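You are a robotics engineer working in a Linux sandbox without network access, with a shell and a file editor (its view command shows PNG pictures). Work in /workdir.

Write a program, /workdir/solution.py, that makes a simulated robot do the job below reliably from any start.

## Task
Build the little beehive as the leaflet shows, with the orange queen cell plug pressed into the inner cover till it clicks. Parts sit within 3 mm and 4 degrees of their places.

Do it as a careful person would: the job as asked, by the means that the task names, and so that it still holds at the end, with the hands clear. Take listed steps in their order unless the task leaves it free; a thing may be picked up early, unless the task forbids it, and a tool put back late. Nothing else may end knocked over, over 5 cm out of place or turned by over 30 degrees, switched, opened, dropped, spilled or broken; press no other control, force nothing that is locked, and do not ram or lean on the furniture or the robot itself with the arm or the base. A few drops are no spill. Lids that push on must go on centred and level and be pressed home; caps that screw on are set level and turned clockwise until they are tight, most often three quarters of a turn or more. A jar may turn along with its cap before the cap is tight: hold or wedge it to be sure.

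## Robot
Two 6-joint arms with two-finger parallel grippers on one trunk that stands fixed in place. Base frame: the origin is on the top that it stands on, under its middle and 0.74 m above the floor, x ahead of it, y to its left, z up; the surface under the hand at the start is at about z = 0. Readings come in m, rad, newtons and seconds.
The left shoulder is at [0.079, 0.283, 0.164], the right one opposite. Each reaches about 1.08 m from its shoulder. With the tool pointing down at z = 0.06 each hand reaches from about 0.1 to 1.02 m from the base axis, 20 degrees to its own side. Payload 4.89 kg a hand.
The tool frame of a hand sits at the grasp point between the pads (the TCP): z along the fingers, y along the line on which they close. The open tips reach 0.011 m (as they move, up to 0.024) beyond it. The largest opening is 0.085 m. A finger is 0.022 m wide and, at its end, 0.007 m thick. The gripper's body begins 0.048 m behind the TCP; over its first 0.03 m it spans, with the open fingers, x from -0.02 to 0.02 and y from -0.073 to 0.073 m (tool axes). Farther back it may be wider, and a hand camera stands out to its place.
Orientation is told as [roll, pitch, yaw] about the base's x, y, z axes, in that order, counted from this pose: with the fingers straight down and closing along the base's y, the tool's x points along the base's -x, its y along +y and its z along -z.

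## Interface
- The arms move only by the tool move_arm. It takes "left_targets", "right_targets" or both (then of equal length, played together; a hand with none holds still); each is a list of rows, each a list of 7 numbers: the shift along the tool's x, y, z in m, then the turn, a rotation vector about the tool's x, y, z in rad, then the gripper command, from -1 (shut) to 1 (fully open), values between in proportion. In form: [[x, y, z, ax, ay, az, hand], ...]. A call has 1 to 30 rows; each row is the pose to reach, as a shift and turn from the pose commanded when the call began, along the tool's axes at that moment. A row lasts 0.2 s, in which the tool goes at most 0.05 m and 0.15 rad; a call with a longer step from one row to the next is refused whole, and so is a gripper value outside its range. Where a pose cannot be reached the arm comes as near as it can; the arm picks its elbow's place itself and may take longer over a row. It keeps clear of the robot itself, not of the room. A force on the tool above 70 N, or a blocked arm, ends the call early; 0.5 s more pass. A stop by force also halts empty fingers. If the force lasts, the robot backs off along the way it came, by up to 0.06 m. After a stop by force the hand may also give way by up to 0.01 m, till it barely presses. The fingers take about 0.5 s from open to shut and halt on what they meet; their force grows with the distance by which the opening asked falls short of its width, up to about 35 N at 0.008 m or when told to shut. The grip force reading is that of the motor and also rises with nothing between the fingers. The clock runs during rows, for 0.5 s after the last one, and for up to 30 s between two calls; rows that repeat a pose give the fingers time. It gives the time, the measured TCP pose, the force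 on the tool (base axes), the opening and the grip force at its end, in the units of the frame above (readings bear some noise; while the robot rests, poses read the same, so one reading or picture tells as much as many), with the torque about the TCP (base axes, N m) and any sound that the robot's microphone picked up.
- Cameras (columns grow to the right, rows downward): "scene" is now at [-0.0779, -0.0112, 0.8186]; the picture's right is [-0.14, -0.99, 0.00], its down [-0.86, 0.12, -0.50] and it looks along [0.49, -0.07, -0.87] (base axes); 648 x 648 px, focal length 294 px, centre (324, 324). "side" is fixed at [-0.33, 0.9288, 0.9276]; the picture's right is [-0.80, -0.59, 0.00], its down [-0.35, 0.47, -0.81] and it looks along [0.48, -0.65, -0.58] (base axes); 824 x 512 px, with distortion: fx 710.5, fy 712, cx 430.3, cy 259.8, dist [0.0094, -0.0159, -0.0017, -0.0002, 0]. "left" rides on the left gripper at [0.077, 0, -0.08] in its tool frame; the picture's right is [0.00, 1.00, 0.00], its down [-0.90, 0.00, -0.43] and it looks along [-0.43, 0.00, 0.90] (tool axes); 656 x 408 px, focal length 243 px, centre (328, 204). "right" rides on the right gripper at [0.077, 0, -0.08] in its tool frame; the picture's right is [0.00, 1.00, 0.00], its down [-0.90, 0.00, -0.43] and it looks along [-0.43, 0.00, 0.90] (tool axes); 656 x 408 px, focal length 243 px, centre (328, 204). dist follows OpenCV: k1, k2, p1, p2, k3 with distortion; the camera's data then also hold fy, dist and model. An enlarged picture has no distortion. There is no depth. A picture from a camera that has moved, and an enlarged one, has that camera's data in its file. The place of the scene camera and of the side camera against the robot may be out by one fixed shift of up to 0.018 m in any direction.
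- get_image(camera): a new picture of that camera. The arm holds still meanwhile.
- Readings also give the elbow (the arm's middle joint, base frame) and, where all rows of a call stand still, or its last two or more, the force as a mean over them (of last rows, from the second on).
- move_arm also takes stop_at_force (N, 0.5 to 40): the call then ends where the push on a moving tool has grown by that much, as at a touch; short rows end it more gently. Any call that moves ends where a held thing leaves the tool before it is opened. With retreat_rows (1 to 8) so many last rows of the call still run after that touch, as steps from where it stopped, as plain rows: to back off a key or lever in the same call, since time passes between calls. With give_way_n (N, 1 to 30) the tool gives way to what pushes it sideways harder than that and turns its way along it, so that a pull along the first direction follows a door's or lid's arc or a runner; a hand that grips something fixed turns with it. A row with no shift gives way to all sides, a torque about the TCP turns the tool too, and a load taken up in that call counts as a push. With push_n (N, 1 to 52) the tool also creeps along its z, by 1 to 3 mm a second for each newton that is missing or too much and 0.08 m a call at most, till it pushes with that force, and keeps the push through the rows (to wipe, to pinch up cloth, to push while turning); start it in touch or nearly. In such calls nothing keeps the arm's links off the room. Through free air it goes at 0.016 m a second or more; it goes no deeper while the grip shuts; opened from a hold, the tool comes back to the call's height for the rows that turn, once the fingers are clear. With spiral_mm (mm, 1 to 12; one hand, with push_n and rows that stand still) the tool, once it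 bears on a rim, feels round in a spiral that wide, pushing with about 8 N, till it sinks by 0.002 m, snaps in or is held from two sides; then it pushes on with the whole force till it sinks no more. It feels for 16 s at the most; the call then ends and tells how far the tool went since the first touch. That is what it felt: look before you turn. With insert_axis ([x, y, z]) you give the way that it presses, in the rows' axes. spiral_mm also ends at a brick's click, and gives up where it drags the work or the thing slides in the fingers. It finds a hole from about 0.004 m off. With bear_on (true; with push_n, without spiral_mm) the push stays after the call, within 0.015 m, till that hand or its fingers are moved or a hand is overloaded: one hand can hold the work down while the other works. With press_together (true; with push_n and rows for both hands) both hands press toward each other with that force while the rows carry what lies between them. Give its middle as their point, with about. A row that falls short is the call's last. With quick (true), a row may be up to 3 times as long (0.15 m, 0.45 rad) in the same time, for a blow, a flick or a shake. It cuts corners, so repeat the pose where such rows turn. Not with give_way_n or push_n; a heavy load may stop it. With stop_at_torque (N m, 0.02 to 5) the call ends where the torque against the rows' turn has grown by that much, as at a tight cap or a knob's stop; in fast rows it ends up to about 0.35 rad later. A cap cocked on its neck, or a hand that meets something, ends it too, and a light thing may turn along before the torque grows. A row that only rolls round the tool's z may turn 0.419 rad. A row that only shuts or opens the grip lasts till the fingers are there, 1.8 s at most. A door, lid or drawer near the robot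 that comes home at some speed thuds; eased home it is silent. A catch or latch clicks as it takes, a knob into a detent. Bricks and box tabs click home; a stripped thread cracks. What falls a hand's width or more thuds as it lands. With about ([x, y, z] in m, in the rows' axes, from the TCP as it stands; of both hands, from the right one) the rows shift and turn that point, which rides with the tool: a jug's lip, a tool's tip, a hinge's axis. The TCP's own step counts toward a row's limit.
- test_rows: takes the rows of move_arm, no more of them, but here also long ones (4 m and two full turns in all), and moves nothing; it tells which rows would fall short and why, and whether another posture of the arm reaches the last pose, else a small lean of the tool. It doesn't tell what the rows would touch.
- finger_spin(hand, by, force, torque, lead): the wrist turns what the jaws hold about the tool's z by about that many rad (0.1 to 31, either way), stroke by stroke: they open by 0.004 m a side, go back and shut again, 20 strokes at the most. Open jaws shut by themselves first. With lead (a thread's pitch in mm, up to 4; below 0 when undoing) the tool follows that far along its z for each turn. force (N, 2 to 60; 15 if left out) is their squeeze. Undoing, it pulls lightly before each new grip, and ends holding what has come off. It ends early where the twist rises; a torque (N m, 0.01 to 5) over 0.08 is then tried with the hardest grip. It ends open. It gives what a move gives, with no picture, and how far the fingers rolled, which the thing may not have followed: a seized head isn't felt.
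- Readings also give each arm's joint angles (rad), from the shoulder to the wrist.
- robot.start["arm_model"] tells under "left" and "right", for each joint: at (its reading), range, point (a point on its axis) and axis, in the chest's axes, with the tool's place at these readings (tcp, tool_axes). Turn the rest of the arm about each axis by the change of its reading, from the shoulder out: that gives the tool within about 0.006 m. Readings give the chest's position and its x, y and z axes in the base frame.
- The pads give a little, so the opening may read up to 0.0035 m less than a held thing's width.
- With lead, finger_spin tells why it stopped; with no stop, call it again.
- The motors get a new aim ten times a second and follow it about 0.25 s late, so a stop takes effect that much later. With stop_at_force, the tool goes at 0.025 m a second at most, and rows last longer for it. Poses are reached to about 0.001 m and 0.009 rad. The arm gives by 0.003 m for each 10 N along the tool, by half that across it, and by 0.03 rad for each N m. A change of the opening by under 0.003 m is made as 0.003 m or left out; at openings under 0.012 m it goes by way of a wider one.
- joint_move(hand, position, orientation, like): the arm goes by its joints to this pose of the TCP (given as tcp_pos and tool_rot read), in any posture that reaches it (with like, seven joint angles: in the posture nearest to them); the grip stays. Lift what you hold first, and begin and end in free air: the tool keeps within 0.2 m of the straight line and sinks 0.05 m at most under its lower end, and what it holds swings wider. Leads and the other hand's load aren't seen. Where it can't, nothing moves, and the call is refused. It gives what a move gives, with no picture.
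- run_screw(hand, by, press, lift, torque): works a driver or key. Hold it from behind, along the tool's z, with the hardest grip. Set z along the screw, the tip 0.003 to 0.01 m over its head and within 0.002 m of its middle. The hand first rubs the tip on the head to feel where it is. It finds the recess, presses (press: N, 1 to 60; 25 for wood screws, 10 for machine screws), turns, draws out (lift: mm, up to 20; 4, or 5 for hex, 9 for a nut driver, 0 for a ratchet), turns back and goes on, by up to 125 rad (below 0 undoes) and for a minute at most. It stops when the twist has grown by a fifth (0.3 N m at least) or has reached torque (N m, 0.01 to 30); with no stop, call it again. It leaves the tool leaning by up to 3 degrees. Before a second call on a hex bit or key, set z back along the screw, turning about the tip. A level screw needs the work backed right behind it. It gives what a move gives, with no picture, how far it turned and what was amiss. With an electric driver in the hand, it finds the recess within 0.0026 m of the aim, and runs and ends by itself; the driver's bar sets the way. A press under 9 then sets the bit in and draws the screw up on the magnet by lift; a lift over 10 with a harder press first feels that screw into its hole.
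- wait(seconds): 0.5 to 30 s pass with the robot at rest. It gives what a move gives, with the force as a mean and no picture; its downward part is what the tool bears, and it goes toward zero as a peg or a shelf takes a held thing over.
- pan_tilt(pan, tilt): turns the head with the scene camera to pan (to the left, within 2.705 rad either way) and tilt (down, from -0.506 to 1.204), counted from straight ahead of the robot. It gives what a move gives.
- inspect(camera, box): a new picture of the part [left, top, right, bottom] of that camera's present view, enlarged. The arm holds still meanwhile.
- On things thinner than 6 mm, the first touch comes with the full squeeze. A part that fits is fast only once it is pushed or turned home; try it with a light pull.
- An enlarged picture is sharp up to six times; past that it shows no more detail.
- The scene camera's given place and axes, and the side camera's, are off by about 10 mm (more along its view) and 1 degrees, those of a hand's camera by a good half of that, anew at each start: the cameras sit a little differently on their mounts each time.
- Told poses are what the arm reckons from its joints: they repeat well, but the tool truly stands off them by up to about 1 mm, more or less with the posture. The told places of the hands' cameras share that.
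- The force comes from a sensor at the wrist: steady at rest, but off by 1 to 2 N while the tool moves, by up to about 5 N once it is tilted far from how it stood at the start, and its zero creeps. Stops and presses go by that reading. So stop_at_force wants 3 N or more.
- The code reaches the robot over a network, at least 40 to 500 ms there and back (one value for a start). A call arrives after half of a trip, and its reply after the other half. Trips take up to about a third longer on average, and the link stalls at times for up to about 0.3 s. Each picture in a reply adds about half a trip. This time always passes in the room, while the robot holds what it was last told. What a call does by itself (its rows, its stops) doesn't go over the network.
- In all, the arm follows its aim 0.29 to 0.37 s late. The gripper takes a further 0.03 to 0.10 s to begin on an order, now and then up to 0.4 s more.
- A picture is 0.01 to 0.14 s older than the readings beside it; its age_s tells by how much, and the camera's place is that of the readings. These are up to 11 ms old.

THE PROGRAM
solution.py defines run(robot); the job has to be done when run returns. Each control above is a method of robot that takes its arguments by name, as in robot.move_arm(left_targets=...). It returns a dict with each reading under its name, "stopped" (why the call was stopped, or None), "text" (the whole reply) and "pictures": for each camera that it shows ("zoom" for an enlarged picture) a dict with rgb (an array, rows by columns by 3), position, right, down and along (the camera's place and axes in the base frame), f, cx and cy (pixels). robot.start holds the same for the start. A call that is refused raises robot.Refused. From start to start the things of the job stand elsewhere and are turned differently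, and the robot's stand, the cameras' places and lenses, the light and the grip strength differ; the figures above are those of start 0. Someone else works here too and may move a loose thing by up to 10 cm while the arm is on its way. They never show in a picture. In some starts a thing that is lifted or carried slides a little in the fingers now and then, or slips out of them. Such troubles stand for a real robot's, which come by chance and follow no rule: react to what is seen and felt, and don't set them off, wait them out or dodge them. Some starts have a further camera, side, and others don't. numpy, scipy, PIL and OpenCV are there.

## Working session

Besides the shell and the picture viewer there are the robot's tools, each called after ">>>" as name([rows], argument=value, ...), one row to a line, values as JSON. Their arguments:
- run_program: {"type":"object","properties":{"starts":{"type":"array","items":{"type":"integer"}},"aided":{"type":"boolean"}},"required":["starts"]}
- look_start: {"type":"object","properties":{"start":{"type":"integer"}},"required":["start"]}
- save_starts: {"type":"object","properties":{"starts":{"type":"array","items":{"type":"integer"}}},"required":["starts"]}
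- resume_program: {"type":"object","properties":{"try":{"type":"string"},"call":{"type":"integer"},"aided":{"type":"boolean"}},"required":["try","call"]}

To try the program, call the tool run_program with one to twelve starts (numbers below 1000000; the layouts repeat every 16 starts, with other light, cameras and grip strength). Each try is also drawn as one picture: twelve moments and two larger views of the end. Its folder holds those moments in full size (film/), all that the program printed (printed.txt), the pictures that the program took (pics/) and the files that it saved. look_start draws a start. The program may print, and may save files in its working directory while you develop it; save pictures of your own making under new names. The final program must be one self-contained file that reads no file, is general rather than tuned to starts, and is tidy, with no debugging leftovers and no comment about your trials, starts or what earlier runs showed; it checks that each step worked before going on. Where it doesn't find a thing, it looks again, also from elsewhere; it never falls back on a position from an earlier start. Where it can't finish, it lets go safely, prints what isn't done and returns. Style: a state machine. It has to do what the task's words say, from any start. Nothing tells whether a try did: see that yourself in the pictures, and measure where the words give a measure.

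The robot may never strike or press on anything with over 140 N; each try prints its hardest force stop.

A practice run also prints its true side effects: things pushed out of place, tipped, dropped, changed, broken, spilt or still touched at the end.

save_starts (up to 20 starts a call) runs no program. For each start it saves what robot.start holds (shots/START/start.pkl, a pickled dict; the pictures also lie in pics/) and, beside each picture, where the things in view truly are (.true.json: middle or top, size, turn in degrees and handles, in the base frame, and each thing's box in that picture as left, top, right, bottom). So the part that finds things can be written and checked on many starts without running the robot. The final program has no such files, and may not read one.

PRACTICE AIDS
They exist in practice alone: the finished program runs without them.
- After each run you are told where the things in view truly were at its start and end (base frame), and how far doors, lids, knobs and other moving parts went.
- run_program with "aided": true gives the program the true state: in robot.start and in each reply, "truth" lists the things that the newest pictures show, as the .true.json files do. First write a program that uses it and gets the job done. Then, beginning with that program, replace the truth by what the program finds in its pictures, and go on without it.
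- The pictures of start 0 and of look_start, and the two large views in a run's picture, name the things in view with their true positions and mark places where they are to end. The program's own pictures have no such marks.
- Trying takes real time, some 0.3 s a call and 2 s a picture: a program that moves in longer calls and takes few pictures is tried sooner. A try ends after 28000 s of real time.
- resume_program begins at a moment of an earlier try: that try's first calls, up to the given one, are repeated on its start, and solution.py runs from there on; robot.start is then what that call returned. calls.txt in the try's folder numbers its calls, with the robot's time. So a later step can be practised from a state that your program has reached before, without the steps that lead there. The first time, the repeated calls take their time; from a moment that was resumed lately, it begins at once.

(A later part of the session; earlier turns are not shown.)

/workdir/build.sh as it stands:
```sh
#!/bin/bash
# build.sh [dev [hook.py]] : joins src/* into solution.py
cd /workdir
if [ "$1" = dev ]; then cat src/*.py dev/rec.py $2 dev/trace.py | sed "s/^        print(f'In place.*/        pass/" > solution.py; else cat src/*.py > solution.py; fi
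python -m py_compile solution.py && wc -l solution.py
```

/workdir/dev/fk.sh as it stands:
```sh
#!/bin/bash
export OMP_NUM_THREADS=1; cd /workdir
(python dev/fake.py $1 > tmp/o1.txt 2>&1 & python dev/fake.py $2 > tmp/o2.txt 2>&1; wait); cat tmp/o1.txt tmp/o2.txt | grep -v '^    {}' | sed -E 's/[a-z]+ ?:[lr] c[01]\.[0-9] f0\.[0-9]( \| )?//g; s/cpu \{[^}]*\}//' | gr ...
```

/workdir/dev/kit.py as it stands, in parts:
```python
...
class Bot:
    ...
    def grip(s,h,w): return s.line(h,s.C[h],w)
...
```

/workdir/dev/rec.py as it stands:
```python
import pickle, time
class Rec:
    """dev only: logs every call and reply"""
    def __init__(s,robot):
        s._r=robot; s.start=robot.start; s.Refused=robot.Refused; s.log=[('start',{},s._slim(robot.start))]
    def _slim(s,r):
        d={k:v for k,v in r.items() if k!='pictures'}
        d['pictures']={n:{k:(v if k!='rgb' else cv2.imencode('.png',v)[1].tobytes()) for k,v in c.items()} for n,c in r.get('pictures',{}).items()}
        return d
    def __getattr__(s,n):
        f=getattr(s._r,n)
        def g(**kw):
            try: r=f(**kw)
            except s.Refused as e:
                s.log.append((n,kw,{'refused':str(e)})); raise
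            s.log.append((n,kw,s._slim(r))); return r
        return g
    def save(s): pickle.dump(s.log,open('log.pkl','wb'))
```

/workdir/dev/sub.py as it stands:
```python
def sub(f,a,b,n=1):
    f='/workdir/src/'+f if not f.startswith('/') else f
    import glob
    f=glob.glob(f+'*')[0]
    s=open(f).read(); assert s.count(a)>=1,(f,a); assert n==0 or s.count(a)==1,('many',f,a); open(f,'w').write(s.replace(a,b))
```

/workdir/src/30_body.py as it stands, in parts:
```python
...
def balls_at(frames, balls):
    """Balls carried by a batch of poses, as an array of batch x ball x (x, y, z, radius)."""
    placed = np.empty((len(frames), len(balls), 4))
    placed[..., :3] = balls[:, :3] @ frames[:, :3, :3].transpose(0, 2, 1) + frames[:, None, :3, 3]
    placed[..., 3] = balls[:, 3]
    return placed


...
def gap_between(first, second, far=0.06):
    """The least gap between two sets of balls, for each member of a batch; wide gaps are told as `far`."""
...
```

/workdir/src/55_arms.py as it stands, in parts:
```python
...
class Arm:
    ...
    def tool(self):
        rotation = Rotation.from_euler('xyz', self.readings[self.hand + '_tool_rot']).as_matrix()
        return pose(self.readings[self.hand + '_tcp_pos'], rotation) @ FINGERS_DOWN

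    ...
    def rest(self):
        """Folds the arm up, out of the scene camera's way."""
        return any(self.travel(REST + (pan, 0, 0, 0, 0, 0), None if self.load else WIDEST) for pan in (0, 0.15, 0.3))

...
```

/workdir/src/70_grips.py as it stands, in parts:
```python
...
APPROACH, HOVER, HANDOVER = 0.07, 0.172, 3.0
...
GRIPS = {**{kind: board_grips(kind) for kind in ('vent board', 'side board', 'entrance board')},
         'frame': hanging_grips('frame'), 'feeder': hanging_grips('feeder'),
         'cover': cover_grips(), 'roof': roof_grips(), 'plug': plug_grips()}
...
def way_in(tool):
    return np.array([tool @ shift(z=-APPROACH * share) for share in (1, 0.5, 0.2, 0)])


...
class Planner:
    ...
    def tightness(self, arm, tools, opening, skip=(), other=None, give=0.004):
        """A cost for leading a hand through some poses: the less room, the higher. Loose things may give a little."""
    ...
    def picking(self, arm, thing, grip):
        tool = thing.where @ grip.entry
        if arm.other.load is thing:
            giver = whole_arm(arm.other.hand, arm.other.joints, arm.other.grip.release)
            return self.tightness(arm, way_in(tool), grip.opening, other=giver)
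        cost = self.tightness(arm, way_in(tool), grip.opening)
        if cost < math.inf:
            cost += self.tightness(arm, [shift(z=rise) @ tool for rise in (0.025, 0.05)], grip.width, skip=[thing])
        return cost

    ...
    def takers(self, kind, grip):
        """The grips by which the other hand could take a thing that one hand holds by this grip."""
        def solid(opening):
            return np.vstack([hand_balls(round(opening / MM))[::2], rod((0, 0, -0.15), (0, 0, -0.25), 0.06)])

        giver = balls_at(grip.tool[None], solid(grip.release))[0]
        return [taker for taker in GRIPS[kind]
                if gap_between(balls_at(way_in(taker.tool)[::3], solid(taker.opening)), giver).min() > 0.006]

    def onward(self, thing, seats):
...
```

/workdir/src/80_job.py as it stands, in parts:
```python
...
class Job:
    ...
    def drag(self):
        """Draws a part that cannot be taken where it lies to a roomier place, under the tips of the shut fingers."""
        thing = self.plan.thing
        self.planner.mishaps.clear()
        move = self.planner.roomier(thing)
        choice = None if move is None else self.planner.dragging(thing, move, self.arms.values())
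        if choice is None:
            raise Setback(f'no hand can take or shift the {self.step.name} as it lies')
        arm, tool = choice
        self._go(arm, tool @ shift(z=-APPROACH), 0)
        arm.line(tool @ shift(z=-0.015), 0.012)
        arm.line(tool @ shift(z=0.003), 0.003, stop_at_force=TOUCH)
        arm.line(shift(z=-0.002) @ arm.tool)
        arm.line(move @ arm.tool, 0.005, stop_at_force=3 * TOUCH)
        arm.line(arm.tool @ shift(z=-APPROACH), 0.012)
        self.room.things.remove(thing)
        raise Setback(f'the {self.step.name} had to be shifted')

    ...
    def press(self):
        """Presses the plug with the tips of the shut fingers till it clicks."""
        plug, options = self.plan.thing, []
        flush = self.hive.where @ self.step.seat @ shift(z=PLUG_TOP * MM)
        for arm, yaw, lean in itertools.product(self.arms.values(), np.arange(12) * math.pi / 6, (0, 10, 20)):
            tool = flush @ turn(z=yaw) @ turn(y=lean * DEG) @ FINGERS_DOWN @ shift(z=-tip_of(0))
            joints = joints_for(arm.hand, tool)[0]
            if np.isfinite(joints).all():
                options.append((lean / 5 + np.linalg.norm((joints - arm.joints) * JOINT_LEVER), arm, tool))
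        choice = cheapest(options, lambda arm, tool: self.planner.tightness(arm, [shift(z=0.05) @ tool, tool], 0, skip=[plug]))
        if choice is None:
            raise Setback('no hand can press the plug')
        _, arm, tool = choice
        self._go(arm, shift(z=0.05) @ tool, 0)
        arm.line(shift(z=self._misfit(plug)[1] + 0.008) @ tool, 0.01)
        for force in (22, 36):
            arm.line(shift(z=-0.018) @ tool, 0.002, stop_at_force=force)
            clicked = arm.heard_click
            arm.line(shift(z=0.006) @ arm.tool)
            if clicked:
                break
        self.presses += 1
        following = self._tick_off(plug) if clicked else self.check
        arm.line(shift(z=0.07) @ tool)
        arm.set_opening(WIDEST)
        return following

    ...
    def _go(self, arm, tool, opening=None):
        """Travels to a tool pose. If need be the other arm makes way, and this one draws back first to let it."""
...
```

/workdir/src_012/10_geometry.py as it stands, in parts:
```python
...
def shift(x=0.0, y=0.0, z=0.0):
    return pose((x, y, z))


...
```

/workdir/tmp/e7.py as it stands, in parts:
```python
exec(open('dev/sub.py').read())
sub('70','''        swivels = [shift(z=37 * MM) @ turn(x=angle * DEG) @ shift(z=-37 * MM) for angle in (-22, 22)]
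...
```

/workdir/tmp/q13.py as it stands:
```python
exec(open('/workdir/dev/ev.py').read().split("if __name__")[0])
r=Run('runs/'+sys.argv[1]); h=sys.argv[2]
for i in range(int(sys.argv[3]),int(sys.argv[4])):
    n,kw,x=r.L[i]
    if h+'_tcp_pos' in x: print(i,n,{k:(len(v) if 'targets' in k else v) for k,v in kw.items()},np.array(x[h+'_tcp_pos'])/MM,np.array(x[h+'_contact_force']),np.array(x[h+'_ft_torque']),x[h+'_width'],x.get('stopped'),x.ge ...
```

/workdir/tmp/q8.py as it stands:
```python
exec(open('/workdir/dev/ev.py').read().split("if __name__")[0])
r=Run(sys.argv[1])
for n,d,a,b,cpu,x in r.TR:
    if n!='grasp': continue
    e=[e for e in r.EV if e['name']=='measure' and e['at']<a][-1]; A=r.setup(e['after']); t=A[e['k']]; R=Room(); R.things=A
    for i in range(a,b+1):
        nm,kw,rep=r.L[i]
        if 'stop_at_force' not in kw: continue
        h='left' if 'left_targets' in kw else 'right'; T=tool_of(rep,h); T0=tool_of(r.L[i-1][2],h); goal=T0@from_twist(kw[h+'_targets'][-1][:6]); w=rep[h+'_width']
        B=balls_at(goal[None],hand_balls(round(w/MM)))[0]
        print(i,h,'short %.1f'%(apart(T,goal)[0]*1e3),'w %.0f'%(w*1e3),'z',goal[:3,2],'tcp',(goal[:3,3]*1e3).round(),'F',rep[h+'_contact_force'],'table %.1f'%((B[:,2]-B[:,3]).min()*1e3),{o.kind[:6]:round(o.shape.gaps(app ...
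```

```bash
cd /workdir; export OMP_NUM_THREADS=1; python dev/ev.py runs/035_start149 tr 0; python dev/ev.py runs/035_start149 ev 0 | grep -v stock; python tmp/q8.py runs/035_start149
```

```text
[9] recover:1 choose:11 recover:18 choose:29 recover:36(2.2s) choose:48<plug right cost 7.0 flaw 4.4 w 22> reach:48 grasp:53 lift:57 carry:58 align:62 carry:65 offer:65(5.0s) take_over:74<plug left cost 1.1 flaw 0.5 w 22> reach:74 grasp:80<!! the fingers did not close on the queen cell plug> recover:86 carry:93 offer:93(2.1s) take_over:101<plug left cost 0.7 flaw 0.4 w 22> reach:101 grasp:109<!! the fingers did not close on the queen cell plug> recover:115 carry:124 offer:124(3.0s) take_over:132<plug left cost 0.8 flaw 0.2 w 22> reach:132 grasp:139<!! the fingers did not close on the queen cell plug> recover:145 carry:153 offer:153(2.8s) take_over:161<plug left cost 0.9 flaw 0.2 w 22> reach:161 grasp:166<!! the fingers did not close on the queen cell plug> recover:172 carry:179 offer:179(1.6s) take_over:187<plug left cost 1.8 flaw 0.2 w 22> reach:187 grasp:194<!! the fingers did not close on the queen cell plug> recover:200 carry:209 offer:209(2.5s) take_over:215<plug left cost 1.2 flaw 0.2 w 22> reach:215 grasp:220<!! the fingers did not close on the queen cell plug> give_up:226
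6 52 plug sr  err [ 0.05  0.48  0.79  0.   -0.04] was [-0.1  0.   0.7  0.   1.8] e0.93 c0.94 s2.43
7 64 plug sr  err [-0.55  0.62  0.26  0.   -3.6 ] was [  7.6   1.9  -2.2   0.  -31.9] e0.85 c0.51 s2.22
9 73 plug slr  err [-0.    0.22  0.25  0.    0.89] was [ 0.1 -0.5 -0.2  0.   3. ] e0.90 c0.76 s4.02
10 79 plug slr  err [0.   0.19 0.36 0.   0.64] was [-0.   0.2  0.2  0.   0.9] e0.92 c0.77 s4.27
13 100 plug slr  err [ 0.14  0.1  -0.2   0.    0.2 ] was [ 0.2 -0.  -0.1  0.   1.5] e0.92 c0.75 s3.95
14 108 plug slr  err [ 0.14  0.16 -0.35  0.    0.15] was [ 0.1  0.1 -0.2  0.   0.2] e0.91 c0.73 s3.74
17 131 plug slr  err [-0.37  0.64 -0.01  0.   -0.22] was [-0.3  0.9  0.   0.   0.7] e0.92 c0.77 s4.31
18 138 plug slr  err [-0.16  0.72 -0.33  0.   -0.2 ] was [-0.4  0.6 -0.1  0.  -0.2] e0.93 c0.74 s3.76
21 160 plug slr  err [-0.6   0.74 -0.12  0.    0.23] was [-0.6  1.  -0.4  0.   1.7] e0.94 c0.62 s3.83
22 165 plug slr  err [-0.71  0.86 -0.21  0.    0.09] was [-0.6  0.7 -0.1  0.   0.2] e0.94 c0.64 s4.11
25 186 plug slr  err [-0.16  0.21  0.22 55.82  0.34] was [-0.3  0.6  0.  55.2  1.2] e0.93 c0.65 s3.70
26 193 plug slr  err [-0.22  0.16  0.24 56.8   0.21] was [-0.2  0.3  0.2 55.8  0.3] e0.93 c0.58 s3.36
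29 214 plug slr  err [-0.51 -0.18  0.58  0.    0.46] was [-0.6  0.   0.6  0.   0.9] e0.92 c0.76 s4.02
30 219 plug slr  err [-0.64  0.9   0.34  0.    0.16] was [-0.6  0.7  0.7  0.  -0.1] e0.94 c0.74 s4.29
55 right short 1.2 w 46 z [-0.29 -0.69 -0.66] tcp [77. 58. 25.] F [-0.7, 3.5, 4.6] table 0.1 {} [ 0.05  0.48  0.79  0.   -0.04] then w 24.1 
82 left short 0.8 w 41 z [-0.19 -0.61 -0.77] tcp [328. -14. 465.] F [0.8, 0.4, 0.4] table 430.2 {} [0.   0.19 0.36 0.   0.64] then w 40.3 
111 left short 0.7 w 40 z [-0.03 -0.65 -0.76] tcp [401.  19. 430.] F [1.3, 0.7, -0.4] table 397.2 {} [ 0.14  0.16 -0.35  0.    0.15] then w 40.3 
141 left short 0.7 w 40 z [-0.36 -0.69 -0.63] tcp [330.  70. 492.] F [1.1, 0.9, 0.2] table 458.9 {} [-0.16  0.72 -0.33  0.   -0.2 ] then w 40.3 
168 left short 0.5 w 40 z [-0.04 -0.7  -0.71] tcp [465.  73. 476.] F [0.8, 0.8, -0.1] table 448.7 {} [-0.71  0.86 -0.21  0.    0.09] then w 40.3 
196 left short 0.9 w 40 z [ 0.04 -0.83 -0.55] tcp [465. -89. 424.] F [1.0, 1.0, -1.0] table 399.1 {} [-0.22  0.16  0.24 56.8   0.21] then w 40.3 
222 left short 0.4 w 40 z [-0.05 -0.8  -0.6 ] tcp [340. 149. 368.] F [1.2, 1.0, -0.5] table 336.4 {} [-0.64  0.9   0.34  0.    0.16] then w 40.3 
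```

```bash
cd /workdir; export OMP_NUM_THREADS=1; python tmp/q13.py 035_start149 left 74 87; python tmp/q13.py 035_start149 right 53 87 | cut -c1-150; python dev/evshow.py runs/035_start149 10 60 400
```

```text
74 move_arm {'left_targets': 11} [353.3  73.5 530.5] [ 0.9  0.5 -0.1] [-0.05  0.07 -0.05] 0.0409 None None
75 move_arm {'left_targets': 12} [342.2  28.6 517.8] [ 0.9  0.8 -0.6] [-0.16  0.11 -0.04] 0.0409 None None
76 wait {'seconds': 0.5} [342.2  28.6 517.7] [ 0.8  0.6 -0.3] [-0.11  0.07 -0.03] 0.0409 None None
80 move_arm {'left_targets': 1} [340.   28.6 518.8] [ 1.   0.6 -0.8] [-0.15  0.1  -0.07] 0.0409 None None
81 move_arm {'left_targets': 3} [334.2   7.1 491.5] [0.5 0.5 0. ] [-0.08  0.04 -0.01] 0.0409 None None
82 move_arm {'left_targets': 9, 'stop_at_force': 6} [327.9 -13.9 464. ] [0.8 0.4 0.4] [-0.04  0.06 -0.03] 0.0409 None None
83 move_arm {'left_targets': 2} [326.1 -14.3 465.8] [-5.5 -1.6  3.5] [-0.04 -0.19 -0.3 ] 0.0271 None None
84 move_arm {'left_targets': 2} [325.3 -14.6 466.4] [ 0.8  0.6 -0.2] [-0.11  0.06 -0.06] 0.0403 None None
85 move_arm {'left_targets': 6} [343.1  29.6 516.3] [ 0.8  0.2 -0.9] [-0.12  0.05 -0.08] 0.0403 None None
86 move_arm {'left_targets': 9} [343.5 257.  455.7] [0.7 0.3 0.4] [-0.07  0.08  0.  ] 0.0851 None None
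53 move_arm {'right_targets': 1} [ 98.5 106.6  71.4] [-2.3  1.1  1. ] [-0.02 -0.28  0.28] 0.0465 None None
54 move_arm {'right_targets': 3} [87.  82.5 48.6] [-1.3  1.8  1.6] [-0.02 -0.2   0.23] 0.0465 None None
55 move_arm {'right_targets': 9, 'stop_at_force': 6} [78.1 59.1 25.9] [-0.7  3.5  4.6] [-0.06 -0.23  0.22] 0.0465 None None
56 move_arm {'right_targets': 2} [78.4 58.6 25.9] [-1.2  1.2  7.8] [-0.18 -0.23  0.2 ] 0.0241 None None
57 move_arm {'right_targets': 5} [77.8 58.3 84.9] [-1.4  1.6  0.8] [-0.09 -0.19  0.21] 0.0241 None None
58 move_arm {'left_targets': 2} [77.8 58.4 84.6] [-1.5  1.3  1.1] [-0.03 -0.22  0.2 ] 0.0241 None None
59 move_arm {'right_targets': 11} [244.9  61.4 215.1] [-1.2  2.   0.9] [-0.17 -0.17  0.14] 0.0241 None None
60 move_arm {'right_targets': 11} [380.8  -5.4 361.5] [-0.8  0.7  0.8] [-0.07 -0.09  0.06] 0.0241 None None
61 move_arm {'right_targets': 7} [389.3 -14.4 226.1] [-0.8  0.9  1.8] [ 0.   -0.08  0.06] 0.0241 None None
62 wait {'seconds': 0.5} [389.4 -14.3 226.1] [-0.8  1.2  1.3] [-0.07 -0.1   0.06] 0.0241 None None
65 move_arm {'left_targets': 12} [389.3 -14.3 226.1] [-0.6  1.   1.2] [-0.05 -0.07  0.05] 0.0241 None None
66 move_arm {'right_targets': 12} [303.9 -47.9 335.8] [0.7 0.1 0.8] [-0.07  0.06  0.05] 0.0241 None None
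67 move_arm {'right_targets': 9} [328.2 -44.9 456.7] [1.  1.  1.2] [-0.24  0.08  0.18] 0.0241 None None
68 move_arm {'left_targets': 11} [328.2 -44.9 456.6] [1.  1.2 1.5] [-0.29  0.08  0.19] 0.0241 None None
69 move_arm {'left_targets': 8} [328.2 -44.9 456.6] [1.1 1.4 1. ] [-0.24  0.09  0.2 ] 0.0241 None None
70 wait {'seconds': 0.5} [328.2 -44.9 456.6] [0.9 0.8 1. ] [-0.2   0.09  0.17] 0.0241 None None
74 move_arm {'left_targets': 11} [328.2 -44.9 456.6] [0.9 1.4 1.5] [-0.3   0.07  0.2 ] 0.0241 None None
75 move_arm {'left_targets': 12} [328.2 -44.9 456.6] [0.7 1.4 1. ] [-0.24  0.08  0.16] 0.0241 None None
76 wait {'seconds': 0.5} [328.2 -44.9 456.6] [0.9 1.5 1.2] [-0.27  0.08  0.19] 0.0241 None None
80 move_arm {'left_targets': 1} [328.2 -44.9 456.6] [1.  1.1 1.1] [-0.24  0.09  0.19] 0.0241 None None
81 move_arm {'left_targets': 3} [328.2 -44.9 456.6] [0.9 1.2 0.9] [-0.22  0.09  0.17] 0.0241 None None
82 move_arm {'left_targets': 9, 'stop_at_force': 6} [328.2 -44.9 456.6] [0.7 1.1 1. ] [-0.22  0.08  0.15] 0.0241 None None
83 move_arm {'left_targets': 2} [329.6 -44.6 455.6] [ 7.5  2.1 -1.9] [-0.49  0.4   0.21] 0.0241 None None
84 move_arm {'left_targets': 2} [328.2 -44.8 456.8] [ 1.5 -0.3  1.8] [-0.27  0.11  0.21] 0.0241 None None
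85 move_arm {'left_targets': 6} [328.2 -44.8 456.8] [1.5 0.  1.7] [-0.26  0.11  0.22] 0.0241 None None
86 move_arm {'left_targets': 9} [328.1 -44.8 456.8] [ 1.5 -0.1  1.9] [-0.28  0.11  0.22] 0.0241 None None
```

View /workdir/tmp/a.png

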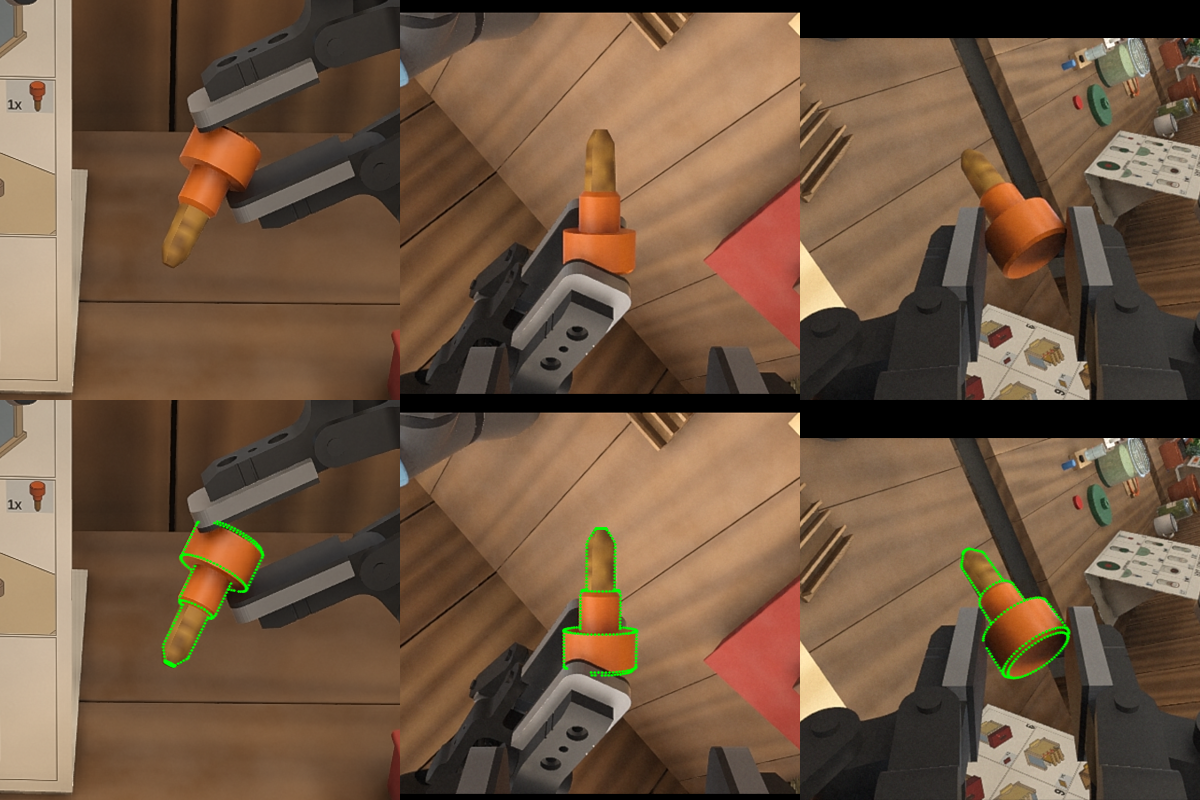

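```bash
cd /workdir; cat > tmp/e8.py <<'EOF'
exec(open('dev/sub.py').read())
sub('70','''            return self.tightness(arm, way_in(tool), grip.opening, other=giver)
''','''            shut = self.tightness(arm, [tool], grip.width, skip=[thing], other=arm.other.balls)
            return max(shut, self.tightness(arm, way_in(tool), grip.opening, other=giver))
''')
sub('70','''        giver = balls_at(grip.tool[None], solid(grip.release))[0]
        return [taker for taker in GRIPS[kind]
                if gap_between(balls_at(way_in(taker.tool)[::3], solid(taker.opening)), giver).min() > 0.006]
''','''        holding, releasing = (balls_at(grip.tool[None], solid(opening))[0] for opening in (grip.width, grip.release))
        return [taker for taker in GRIPS[kind]
                if gap_between(balls_at(way_in(taker.tool)[::3], solid(taker.opening)), releasing).min() > 0.006
                and gap_between(balls_at(taker.tool[None], solid(taker.width)), holding)[0] > 0.005]
''')
EOF
python tmp/e8.py; ./build.sh dev tmp/hook_resume.py
```

```text
2309 solution.py
```

>>> resume_program(try="015_start149", call=402, aided=true)

```text
start 149: the program ran to its end; ended at 868 s after 122 calls; force stops 0; side effects: none; picture: runs/036_start149/film.png
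truly, at the start (base frame, m): hive floor middle [0.401, 0.017, 0.068], turned 97.0 degrees; blue side board middle [0.167, 0.237, 0.069], turned -67.0 degrees; blue side board middle [0.2, 0.251, 0.069], turned -67.0 degrees; yellow entrance board middle [0.241, 0.268, 0.069], turned -67.0 degrees; white vent board middle [0.281, 0.286, 0.069], turned -67.0 degrees; wax frame middle [0.213, -0.191, 0.058], turned -86.0 degrees; wax frame middle [0.216, -0.237, 0.058], turned -86.0 degrees; wax frame middle [0.219, -0.283, 0.058], turned -86.0 degrees; fondant feeder middle [0.349, -0.402, 0.05], turned -64.0 degrees; inner cover middle [0.455, 0.283, 0.014], turned -103.0 degrees; hive roof middle [0.554, -0.281, 0.034], turned -79.0 degrees; queen cell plug middle [0.117, 0.059, 0.008], turned 30.0 degrees; board rack middle [0.221, 0.26, 0.013], turned -67.0 degrees; beehive leaflet middle [0.706, 0.251, 0.133], turned -91.0 degrees; cell block middle [0.226, -0.03, 0.017], turned -90.0 degrees; frame rack middle [0.216, -0.237, 0.011], turned -86.0 degrees
truly, at the end (base frame, m): hive floor middle [0.401, 0.017, 0.068], turned 97.0 degrees; blue side board middle [0.375, 0.112, 0.075], turned 7.0 degrees; blue side board middle [0.398, -0.082, 0.075], turned 7.0 degrees; white vent board middle [0.32, 0.007, 0.075], turned -83.0 degrees; inner cover middle [0.386, 0.016, 0.144], turned 97.0 degrees; hive roof middle [0.554, -0.281, 0.034], turned -79.0 degrees; queen cell plug middle [0.39, -0.024, 0.133], turned -95.0 degrees; cell block middle [0.226, -0.03, 0.017], turned -90.0 degrees; frame rack middle [0.216, -0.237, 0.011], turned -86.0 degrees; board rack middle [0.221, 0.26, 0.013], turned -67.0 degrees; beehive leaflet middle [0.706, 0.251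, 0.133], turned -91.0 degrees
Setback: the queen cell plug had to be shifted
Setback: the queen cell plug had to be shifted
Setback: the queen cell plug had to be shifted
Setback: the queen cell plug had to be shifted
calls 118 cpu 22
```

```bash
cd /workdir; cp -r src backup/src_036; cat tmp/hook_drop.py; sed -n 1,200p dev/fake.py | cut -c1-220; time dev/fk.sh "0:1 1:1 2:1 3:1 4:1 5:1 6:1 7:1" "8:1 9:1 10:1 11:1 12:1 13:1 14:1 15:1"
```

```text
def dev_hook(job):
    """dev only: lets some parts fall on purpose, to practise picking them up again"""
    rng=np.random.default_rng(int(abs(job.robot.start['left_tcp_pos'][0]*1e4)+abs(job.robot.start['right_tcp_pos'][1]*1e7)))
    todo={int(k):(('lift',int(rng.integers(6,11))) if rng.random()<0.25 else ('carry',int(rng.integers(2,10)))) for k in rng.choice(DROPS,COUNT,replace=False)}
    phase=[None]
    for n in('lift','carry','align','offer','recover'):
        def g(s,f=getattr(Job,n),n=n):
            phase[0]=n
            try: return f(s)
            finally: phase[0]=None
        setattr(Job,n,g)
    send=Arm._send
    def send2(s,rows,**guard):
        if s.load and job.done in todo and (todo[job.done][0]==phase[0] or phase[0]=='carry') and len(rows)>2:
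            k=min(todo.pop(job.done)[1],len(rows)); rows=[[*map(float,r),-1] for r in rows[:k]]
            wide=min(1,(s.grip.width+0.004)/(WIDEST/2)-1)
            rows+=[rows[-1][:6]+[wide]]*4
            s.robot.move_arm(**{s.hand+'_targets':rows})
            rows=np.zeros((2,6))
        return send(s,rows,**guard)
    Arm._send=send2
DROPS,COUNT=[0,3,4,5,6,7,8,9,10],3
exec(open('/workdir/dev/lib.py').read())
class Fake:
    class Refused(Exception): pass
    def __init__(s,d):
        s.start=d; s.r={k:v for k,v in d.items() if k!='pictures'}; s.T={h:links(h,np.delete(d[h+'_joint angles'],2))[-1][0] for h in SIDES}; s.t=0; s.calls=0; s.job=None; s.worst={}; s.state=''
        for h in SIDES: s.put(h)
    def put(s,h):
        T=s.T[h]; q=joints_for(h,T)[0]; assert np.isfinite(q).all(),('no ik',h,s.state)
        s.r[h+'_tcp_pos']=list(T[:3,3]); s.r[h+'_tool_rot']=list(Rotation.from_matrix((T@FINGERS_DOWN)[:3,:3]).as_euler('xyz')); s.r[h+'_joint angles']=list(np.insert(q,2,0))
    def wait(s,seconds): s.t+=seconds; s.calls+=1; return dict(s.r,stopped=None)
    def move_arm(s,left_targets=None,right_targets=None,stop_at_force=None):
        h='left' if left_targets else 'right'; rows=np.array(left_targets or right_targets); assert 1<=len(rows)<=30
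        d=np.diff(np.vstack([np.zeros(6),rows[:,:6]]),axis=0)
        assert np.linalg.norm(d[:,:3],axis=1).max()<.05 and np.linalg.norm(d[:,3:],axis=1).max()<.15,('step',np.linalg.norm(d[:,3:],axis=1).max())
        Ts=s.T[h]@from_twist(rows[:,:6]); arm=s.job.arms[h]; stopped=None; w=(rows[-1,6]+1)*.0425
        if s.state=='lower':
            z=(Ts@arm.hold)[:,2,3]-s.job.seat[2,3]
            if z.min()<0: Ts=np.array([*Ts[z>0],s.job.seat@inverse(arm.hold)]); stopped='as much as was asked'
        if s.state=='press' and stop_at_force:
            Ts=Ts[:6]; stopped='as much as was asked'; s.job.plan.thing.where=s.job.seats[0]
        q=joints_for(h,Ts); assert np.isfinite(q).all(),('no ik on way',s.state)
        ww=max(w,arm.grip.width if arm.load else 0)
        if w==0 and s.state=='grasp': ww=s.job.plan.grip.width
        sl=s.job.room.slack(h,q,ww,None,[arm.load,s.job.plan.thing if s.job.plan and s.state in('grasp','release','press') else None],arm.other.balls).min(0)
        s.worst[s.state]=np.minimum(s.worst.get(s.state,1),sl)
        s.T[h]=Ts[-1]; s.put(h); s.r[h+'_width']=ww; s.t+=.5+.2*len(Ts); s.calls+=1
        return dict(s.r,stopped=stopped,heard='snap' if s.state=='press' and stopped else None)
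def layout(n,rng):
    T=shot_truth(n); things=true_things(T,20)
    things=[t for t in things if t.kind!='leaflet']+[t for t in true_things(T,90) if t.kind=='leaflet']
    for t in T:
        if t['name']=='queen cell plug':
            things.append(Thing('plug',shift(*t['centre'][:2],0.0075)@turn(z=(t['yaw']+90)*DEG)@turn(x=-75*DEG)@shift(z=-.021))); things[-1].where[2,3]-=things[-1].bottom
    return things
def fake_run(n,edit=None,verbose=False,seed=0,first=0):
    d=pickle.load(open(f'/workdir/shots/{n}/start.pkl','rb')); F=Fake(d); job=F.job=Job(F); rng=np.random.default_rng(seed); things=layout(n,rng); job.random.random(seed*7)
    for t in things: t.where=shift(*rng.normal(size=2)*.001*(seed>0))@t.where@turn(z=rng.normal()*.01*(seed>0))
    S=job.surveyor; S.hive=[t for t in things if t.kind=='floor'][0]; y=S.hive.middle[1]
    for st in STEPS[:first]: things.remove([t for t in things if t.kind==st.kind][0])
    job.done=first; S.hive.shape=hive_shape(STEPS[:first])
    job.eyes.take=lambda cam,*a,**k: job.eyes.view(cam)
    def bearings():
        job.room.things=[t for t in things if t.kind in('floor','leaflet')]; job.room.level=.15
        job.room.least_pan={h:min(a.joints[0],.1)-.005 for h,a in job.arms.items()}; job.room.side_walls=(min(y-.66,-.5),max(y+.66,.5))
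        for a in job.arms.values(): assert a.rest()
        vs=[]
        if not edit:
          for a in job.arms.values(): vs+=S._calibrate_hand(a,None)
        job.room.things=things; S._add_racks()
        if edit: edit(job,rng)
        return vs
    globals()['calibrate']=lambda *a:5
    S.get_bearings=bearings; S._take_stock=lambda *a:[]; S.locate_hive=lambda v:None; S.measure=lambda *a:None
    log=[]
    for name in('get_bearings','choose','reach','grasp','lift','carry','offer','take_over','align','lower','release','press','check','recover','finish'):
        def wrapd(f=getattr(job,name),name=name):
            F.state=name; t0=time.process_time(); s0=F.t
            try: return f()
            finally:
                x=''
                if name in('choose','take_over') and job.plan and job.plan.grip and job.done<11 and job.plan.thing.kind==job.step.kind and (not log or log[-1][0]!='check'):
                    p=job.plan; x=f'{p.thing.kind[:5]}:{p.arm.hand[0]} c{p.cost:.1f} f{p.grip.flaw:.1f}'
                log.append((name,time.process_time()-t0,F.t-s0,x))
                if verbose: print(log[-1])
        setattr(job,name,wrapd)
    import io,contextlib
    out=io.StringIO()
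    with contextlib.redirect_stdout(sys.stdout if verbose else out): job.run()
    cpu=collections.Counter()
    for l in log: cpu[l[0]]+=l[1]
    print(n,'done',job.done,'sim %.0f'%F.t,'calls',F.calls,'cpu',{k:round(v) for k,v in cpu.items() if v>1.5},[l for l in out.getvalue().split('\n') if 'Setback' in l][:2])
    print('   ',' | '.join(l[3] for l in log if l[3])[:400])
    print('   ',{k:(v*1e3).round().astype(int).tolist() for k,v in F.worst.items() if (v<(-.002,-.002,0,.005)).any()})
    return job,F
if __name__=='__main__':
    for n in sys.argv[1:]:
        if n!='v': fake_run(int(n.split(':')[0]),verbose='v' in sys.argv,seed=int((n+':0').split(':')[1]))
0 done 11 sim 419 calls 236  []
    {'press': [43, 37, 15, -9]}
1 done 11 sim 438 calls 242  []
    side :l c3.9 f3.6 | 
2 done 11 sim 470 calls 253  []
    frame:l c2.6 f0.0 | 
3 done 11 sim 432 calls 238  []
4 done 11 sim 406 calls 228  []
5 done 11 sim 410 calls 228  []
    plug:l c2.2 f0.6 | 
6 done 11 sim 411 calls 233  []
7 done 11 sim 448 calls 254  []
    feede:r c6.3 f2.2 | 
8 done 11 sim 421 calls 231  []
9 done 4 sim 245 calls 153  ['Setback: the first wax frame is not to be seen', 'Setback: the first wax frame is not to be seen']
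10 done 11 sim 424 calls 236  []
11 done 11 sim 420 calls 232  []
    plug:l c3.5 f0.2 | 
12 done 11 sim 404 calls 228  []
13 done 11 sim 410 calls 231  []
14 done 11 sim 430 calls 239  []
15 done 11 sim 412 calls 232  []
real	2m28.630s
user	4m35.643s
sys	0m2.590s
```

```bash
cd /workdir; cat > tmp/e9.py <<'EOF'
exec(open('dev/sub.py').read())
sub('80','''        _, arm, tool = choice
        self._go(arm, shift(z=0.05) @ tool, 0)
''','''        _, arm, tool = choice
        arm.other.rest()
        self._go(arm, shift(z=0.05) @ tool, 0)
''')
sub('80','''        arm, tool = choice
        self._go(arm, tool @ shift(z=-APPROACH), 0)
''','''        arm, tool = choice
        arm.other.rest()
        self._go(arm, tool @ shift(z=-APPROACH), 0)
''')
EOF
python tmp/e9.py; dev/fk.sh "0:1 2:2" "5:2 11:2"; ./build.sh dev tmp/hook_drop.py
```

```text
0 done 11 sim 421 calls 237  []
2 done 11 sim 467 calls 251  []
    frame:l c2.6 f0.0 | 
5 done 11 sim 424 calls 235  []
    plug:l c2.1 f0.6 | 
11 done 11 sim 437 calls 238  []
    plug:l c3.1 f0.4 | 
2316 solution.py
```

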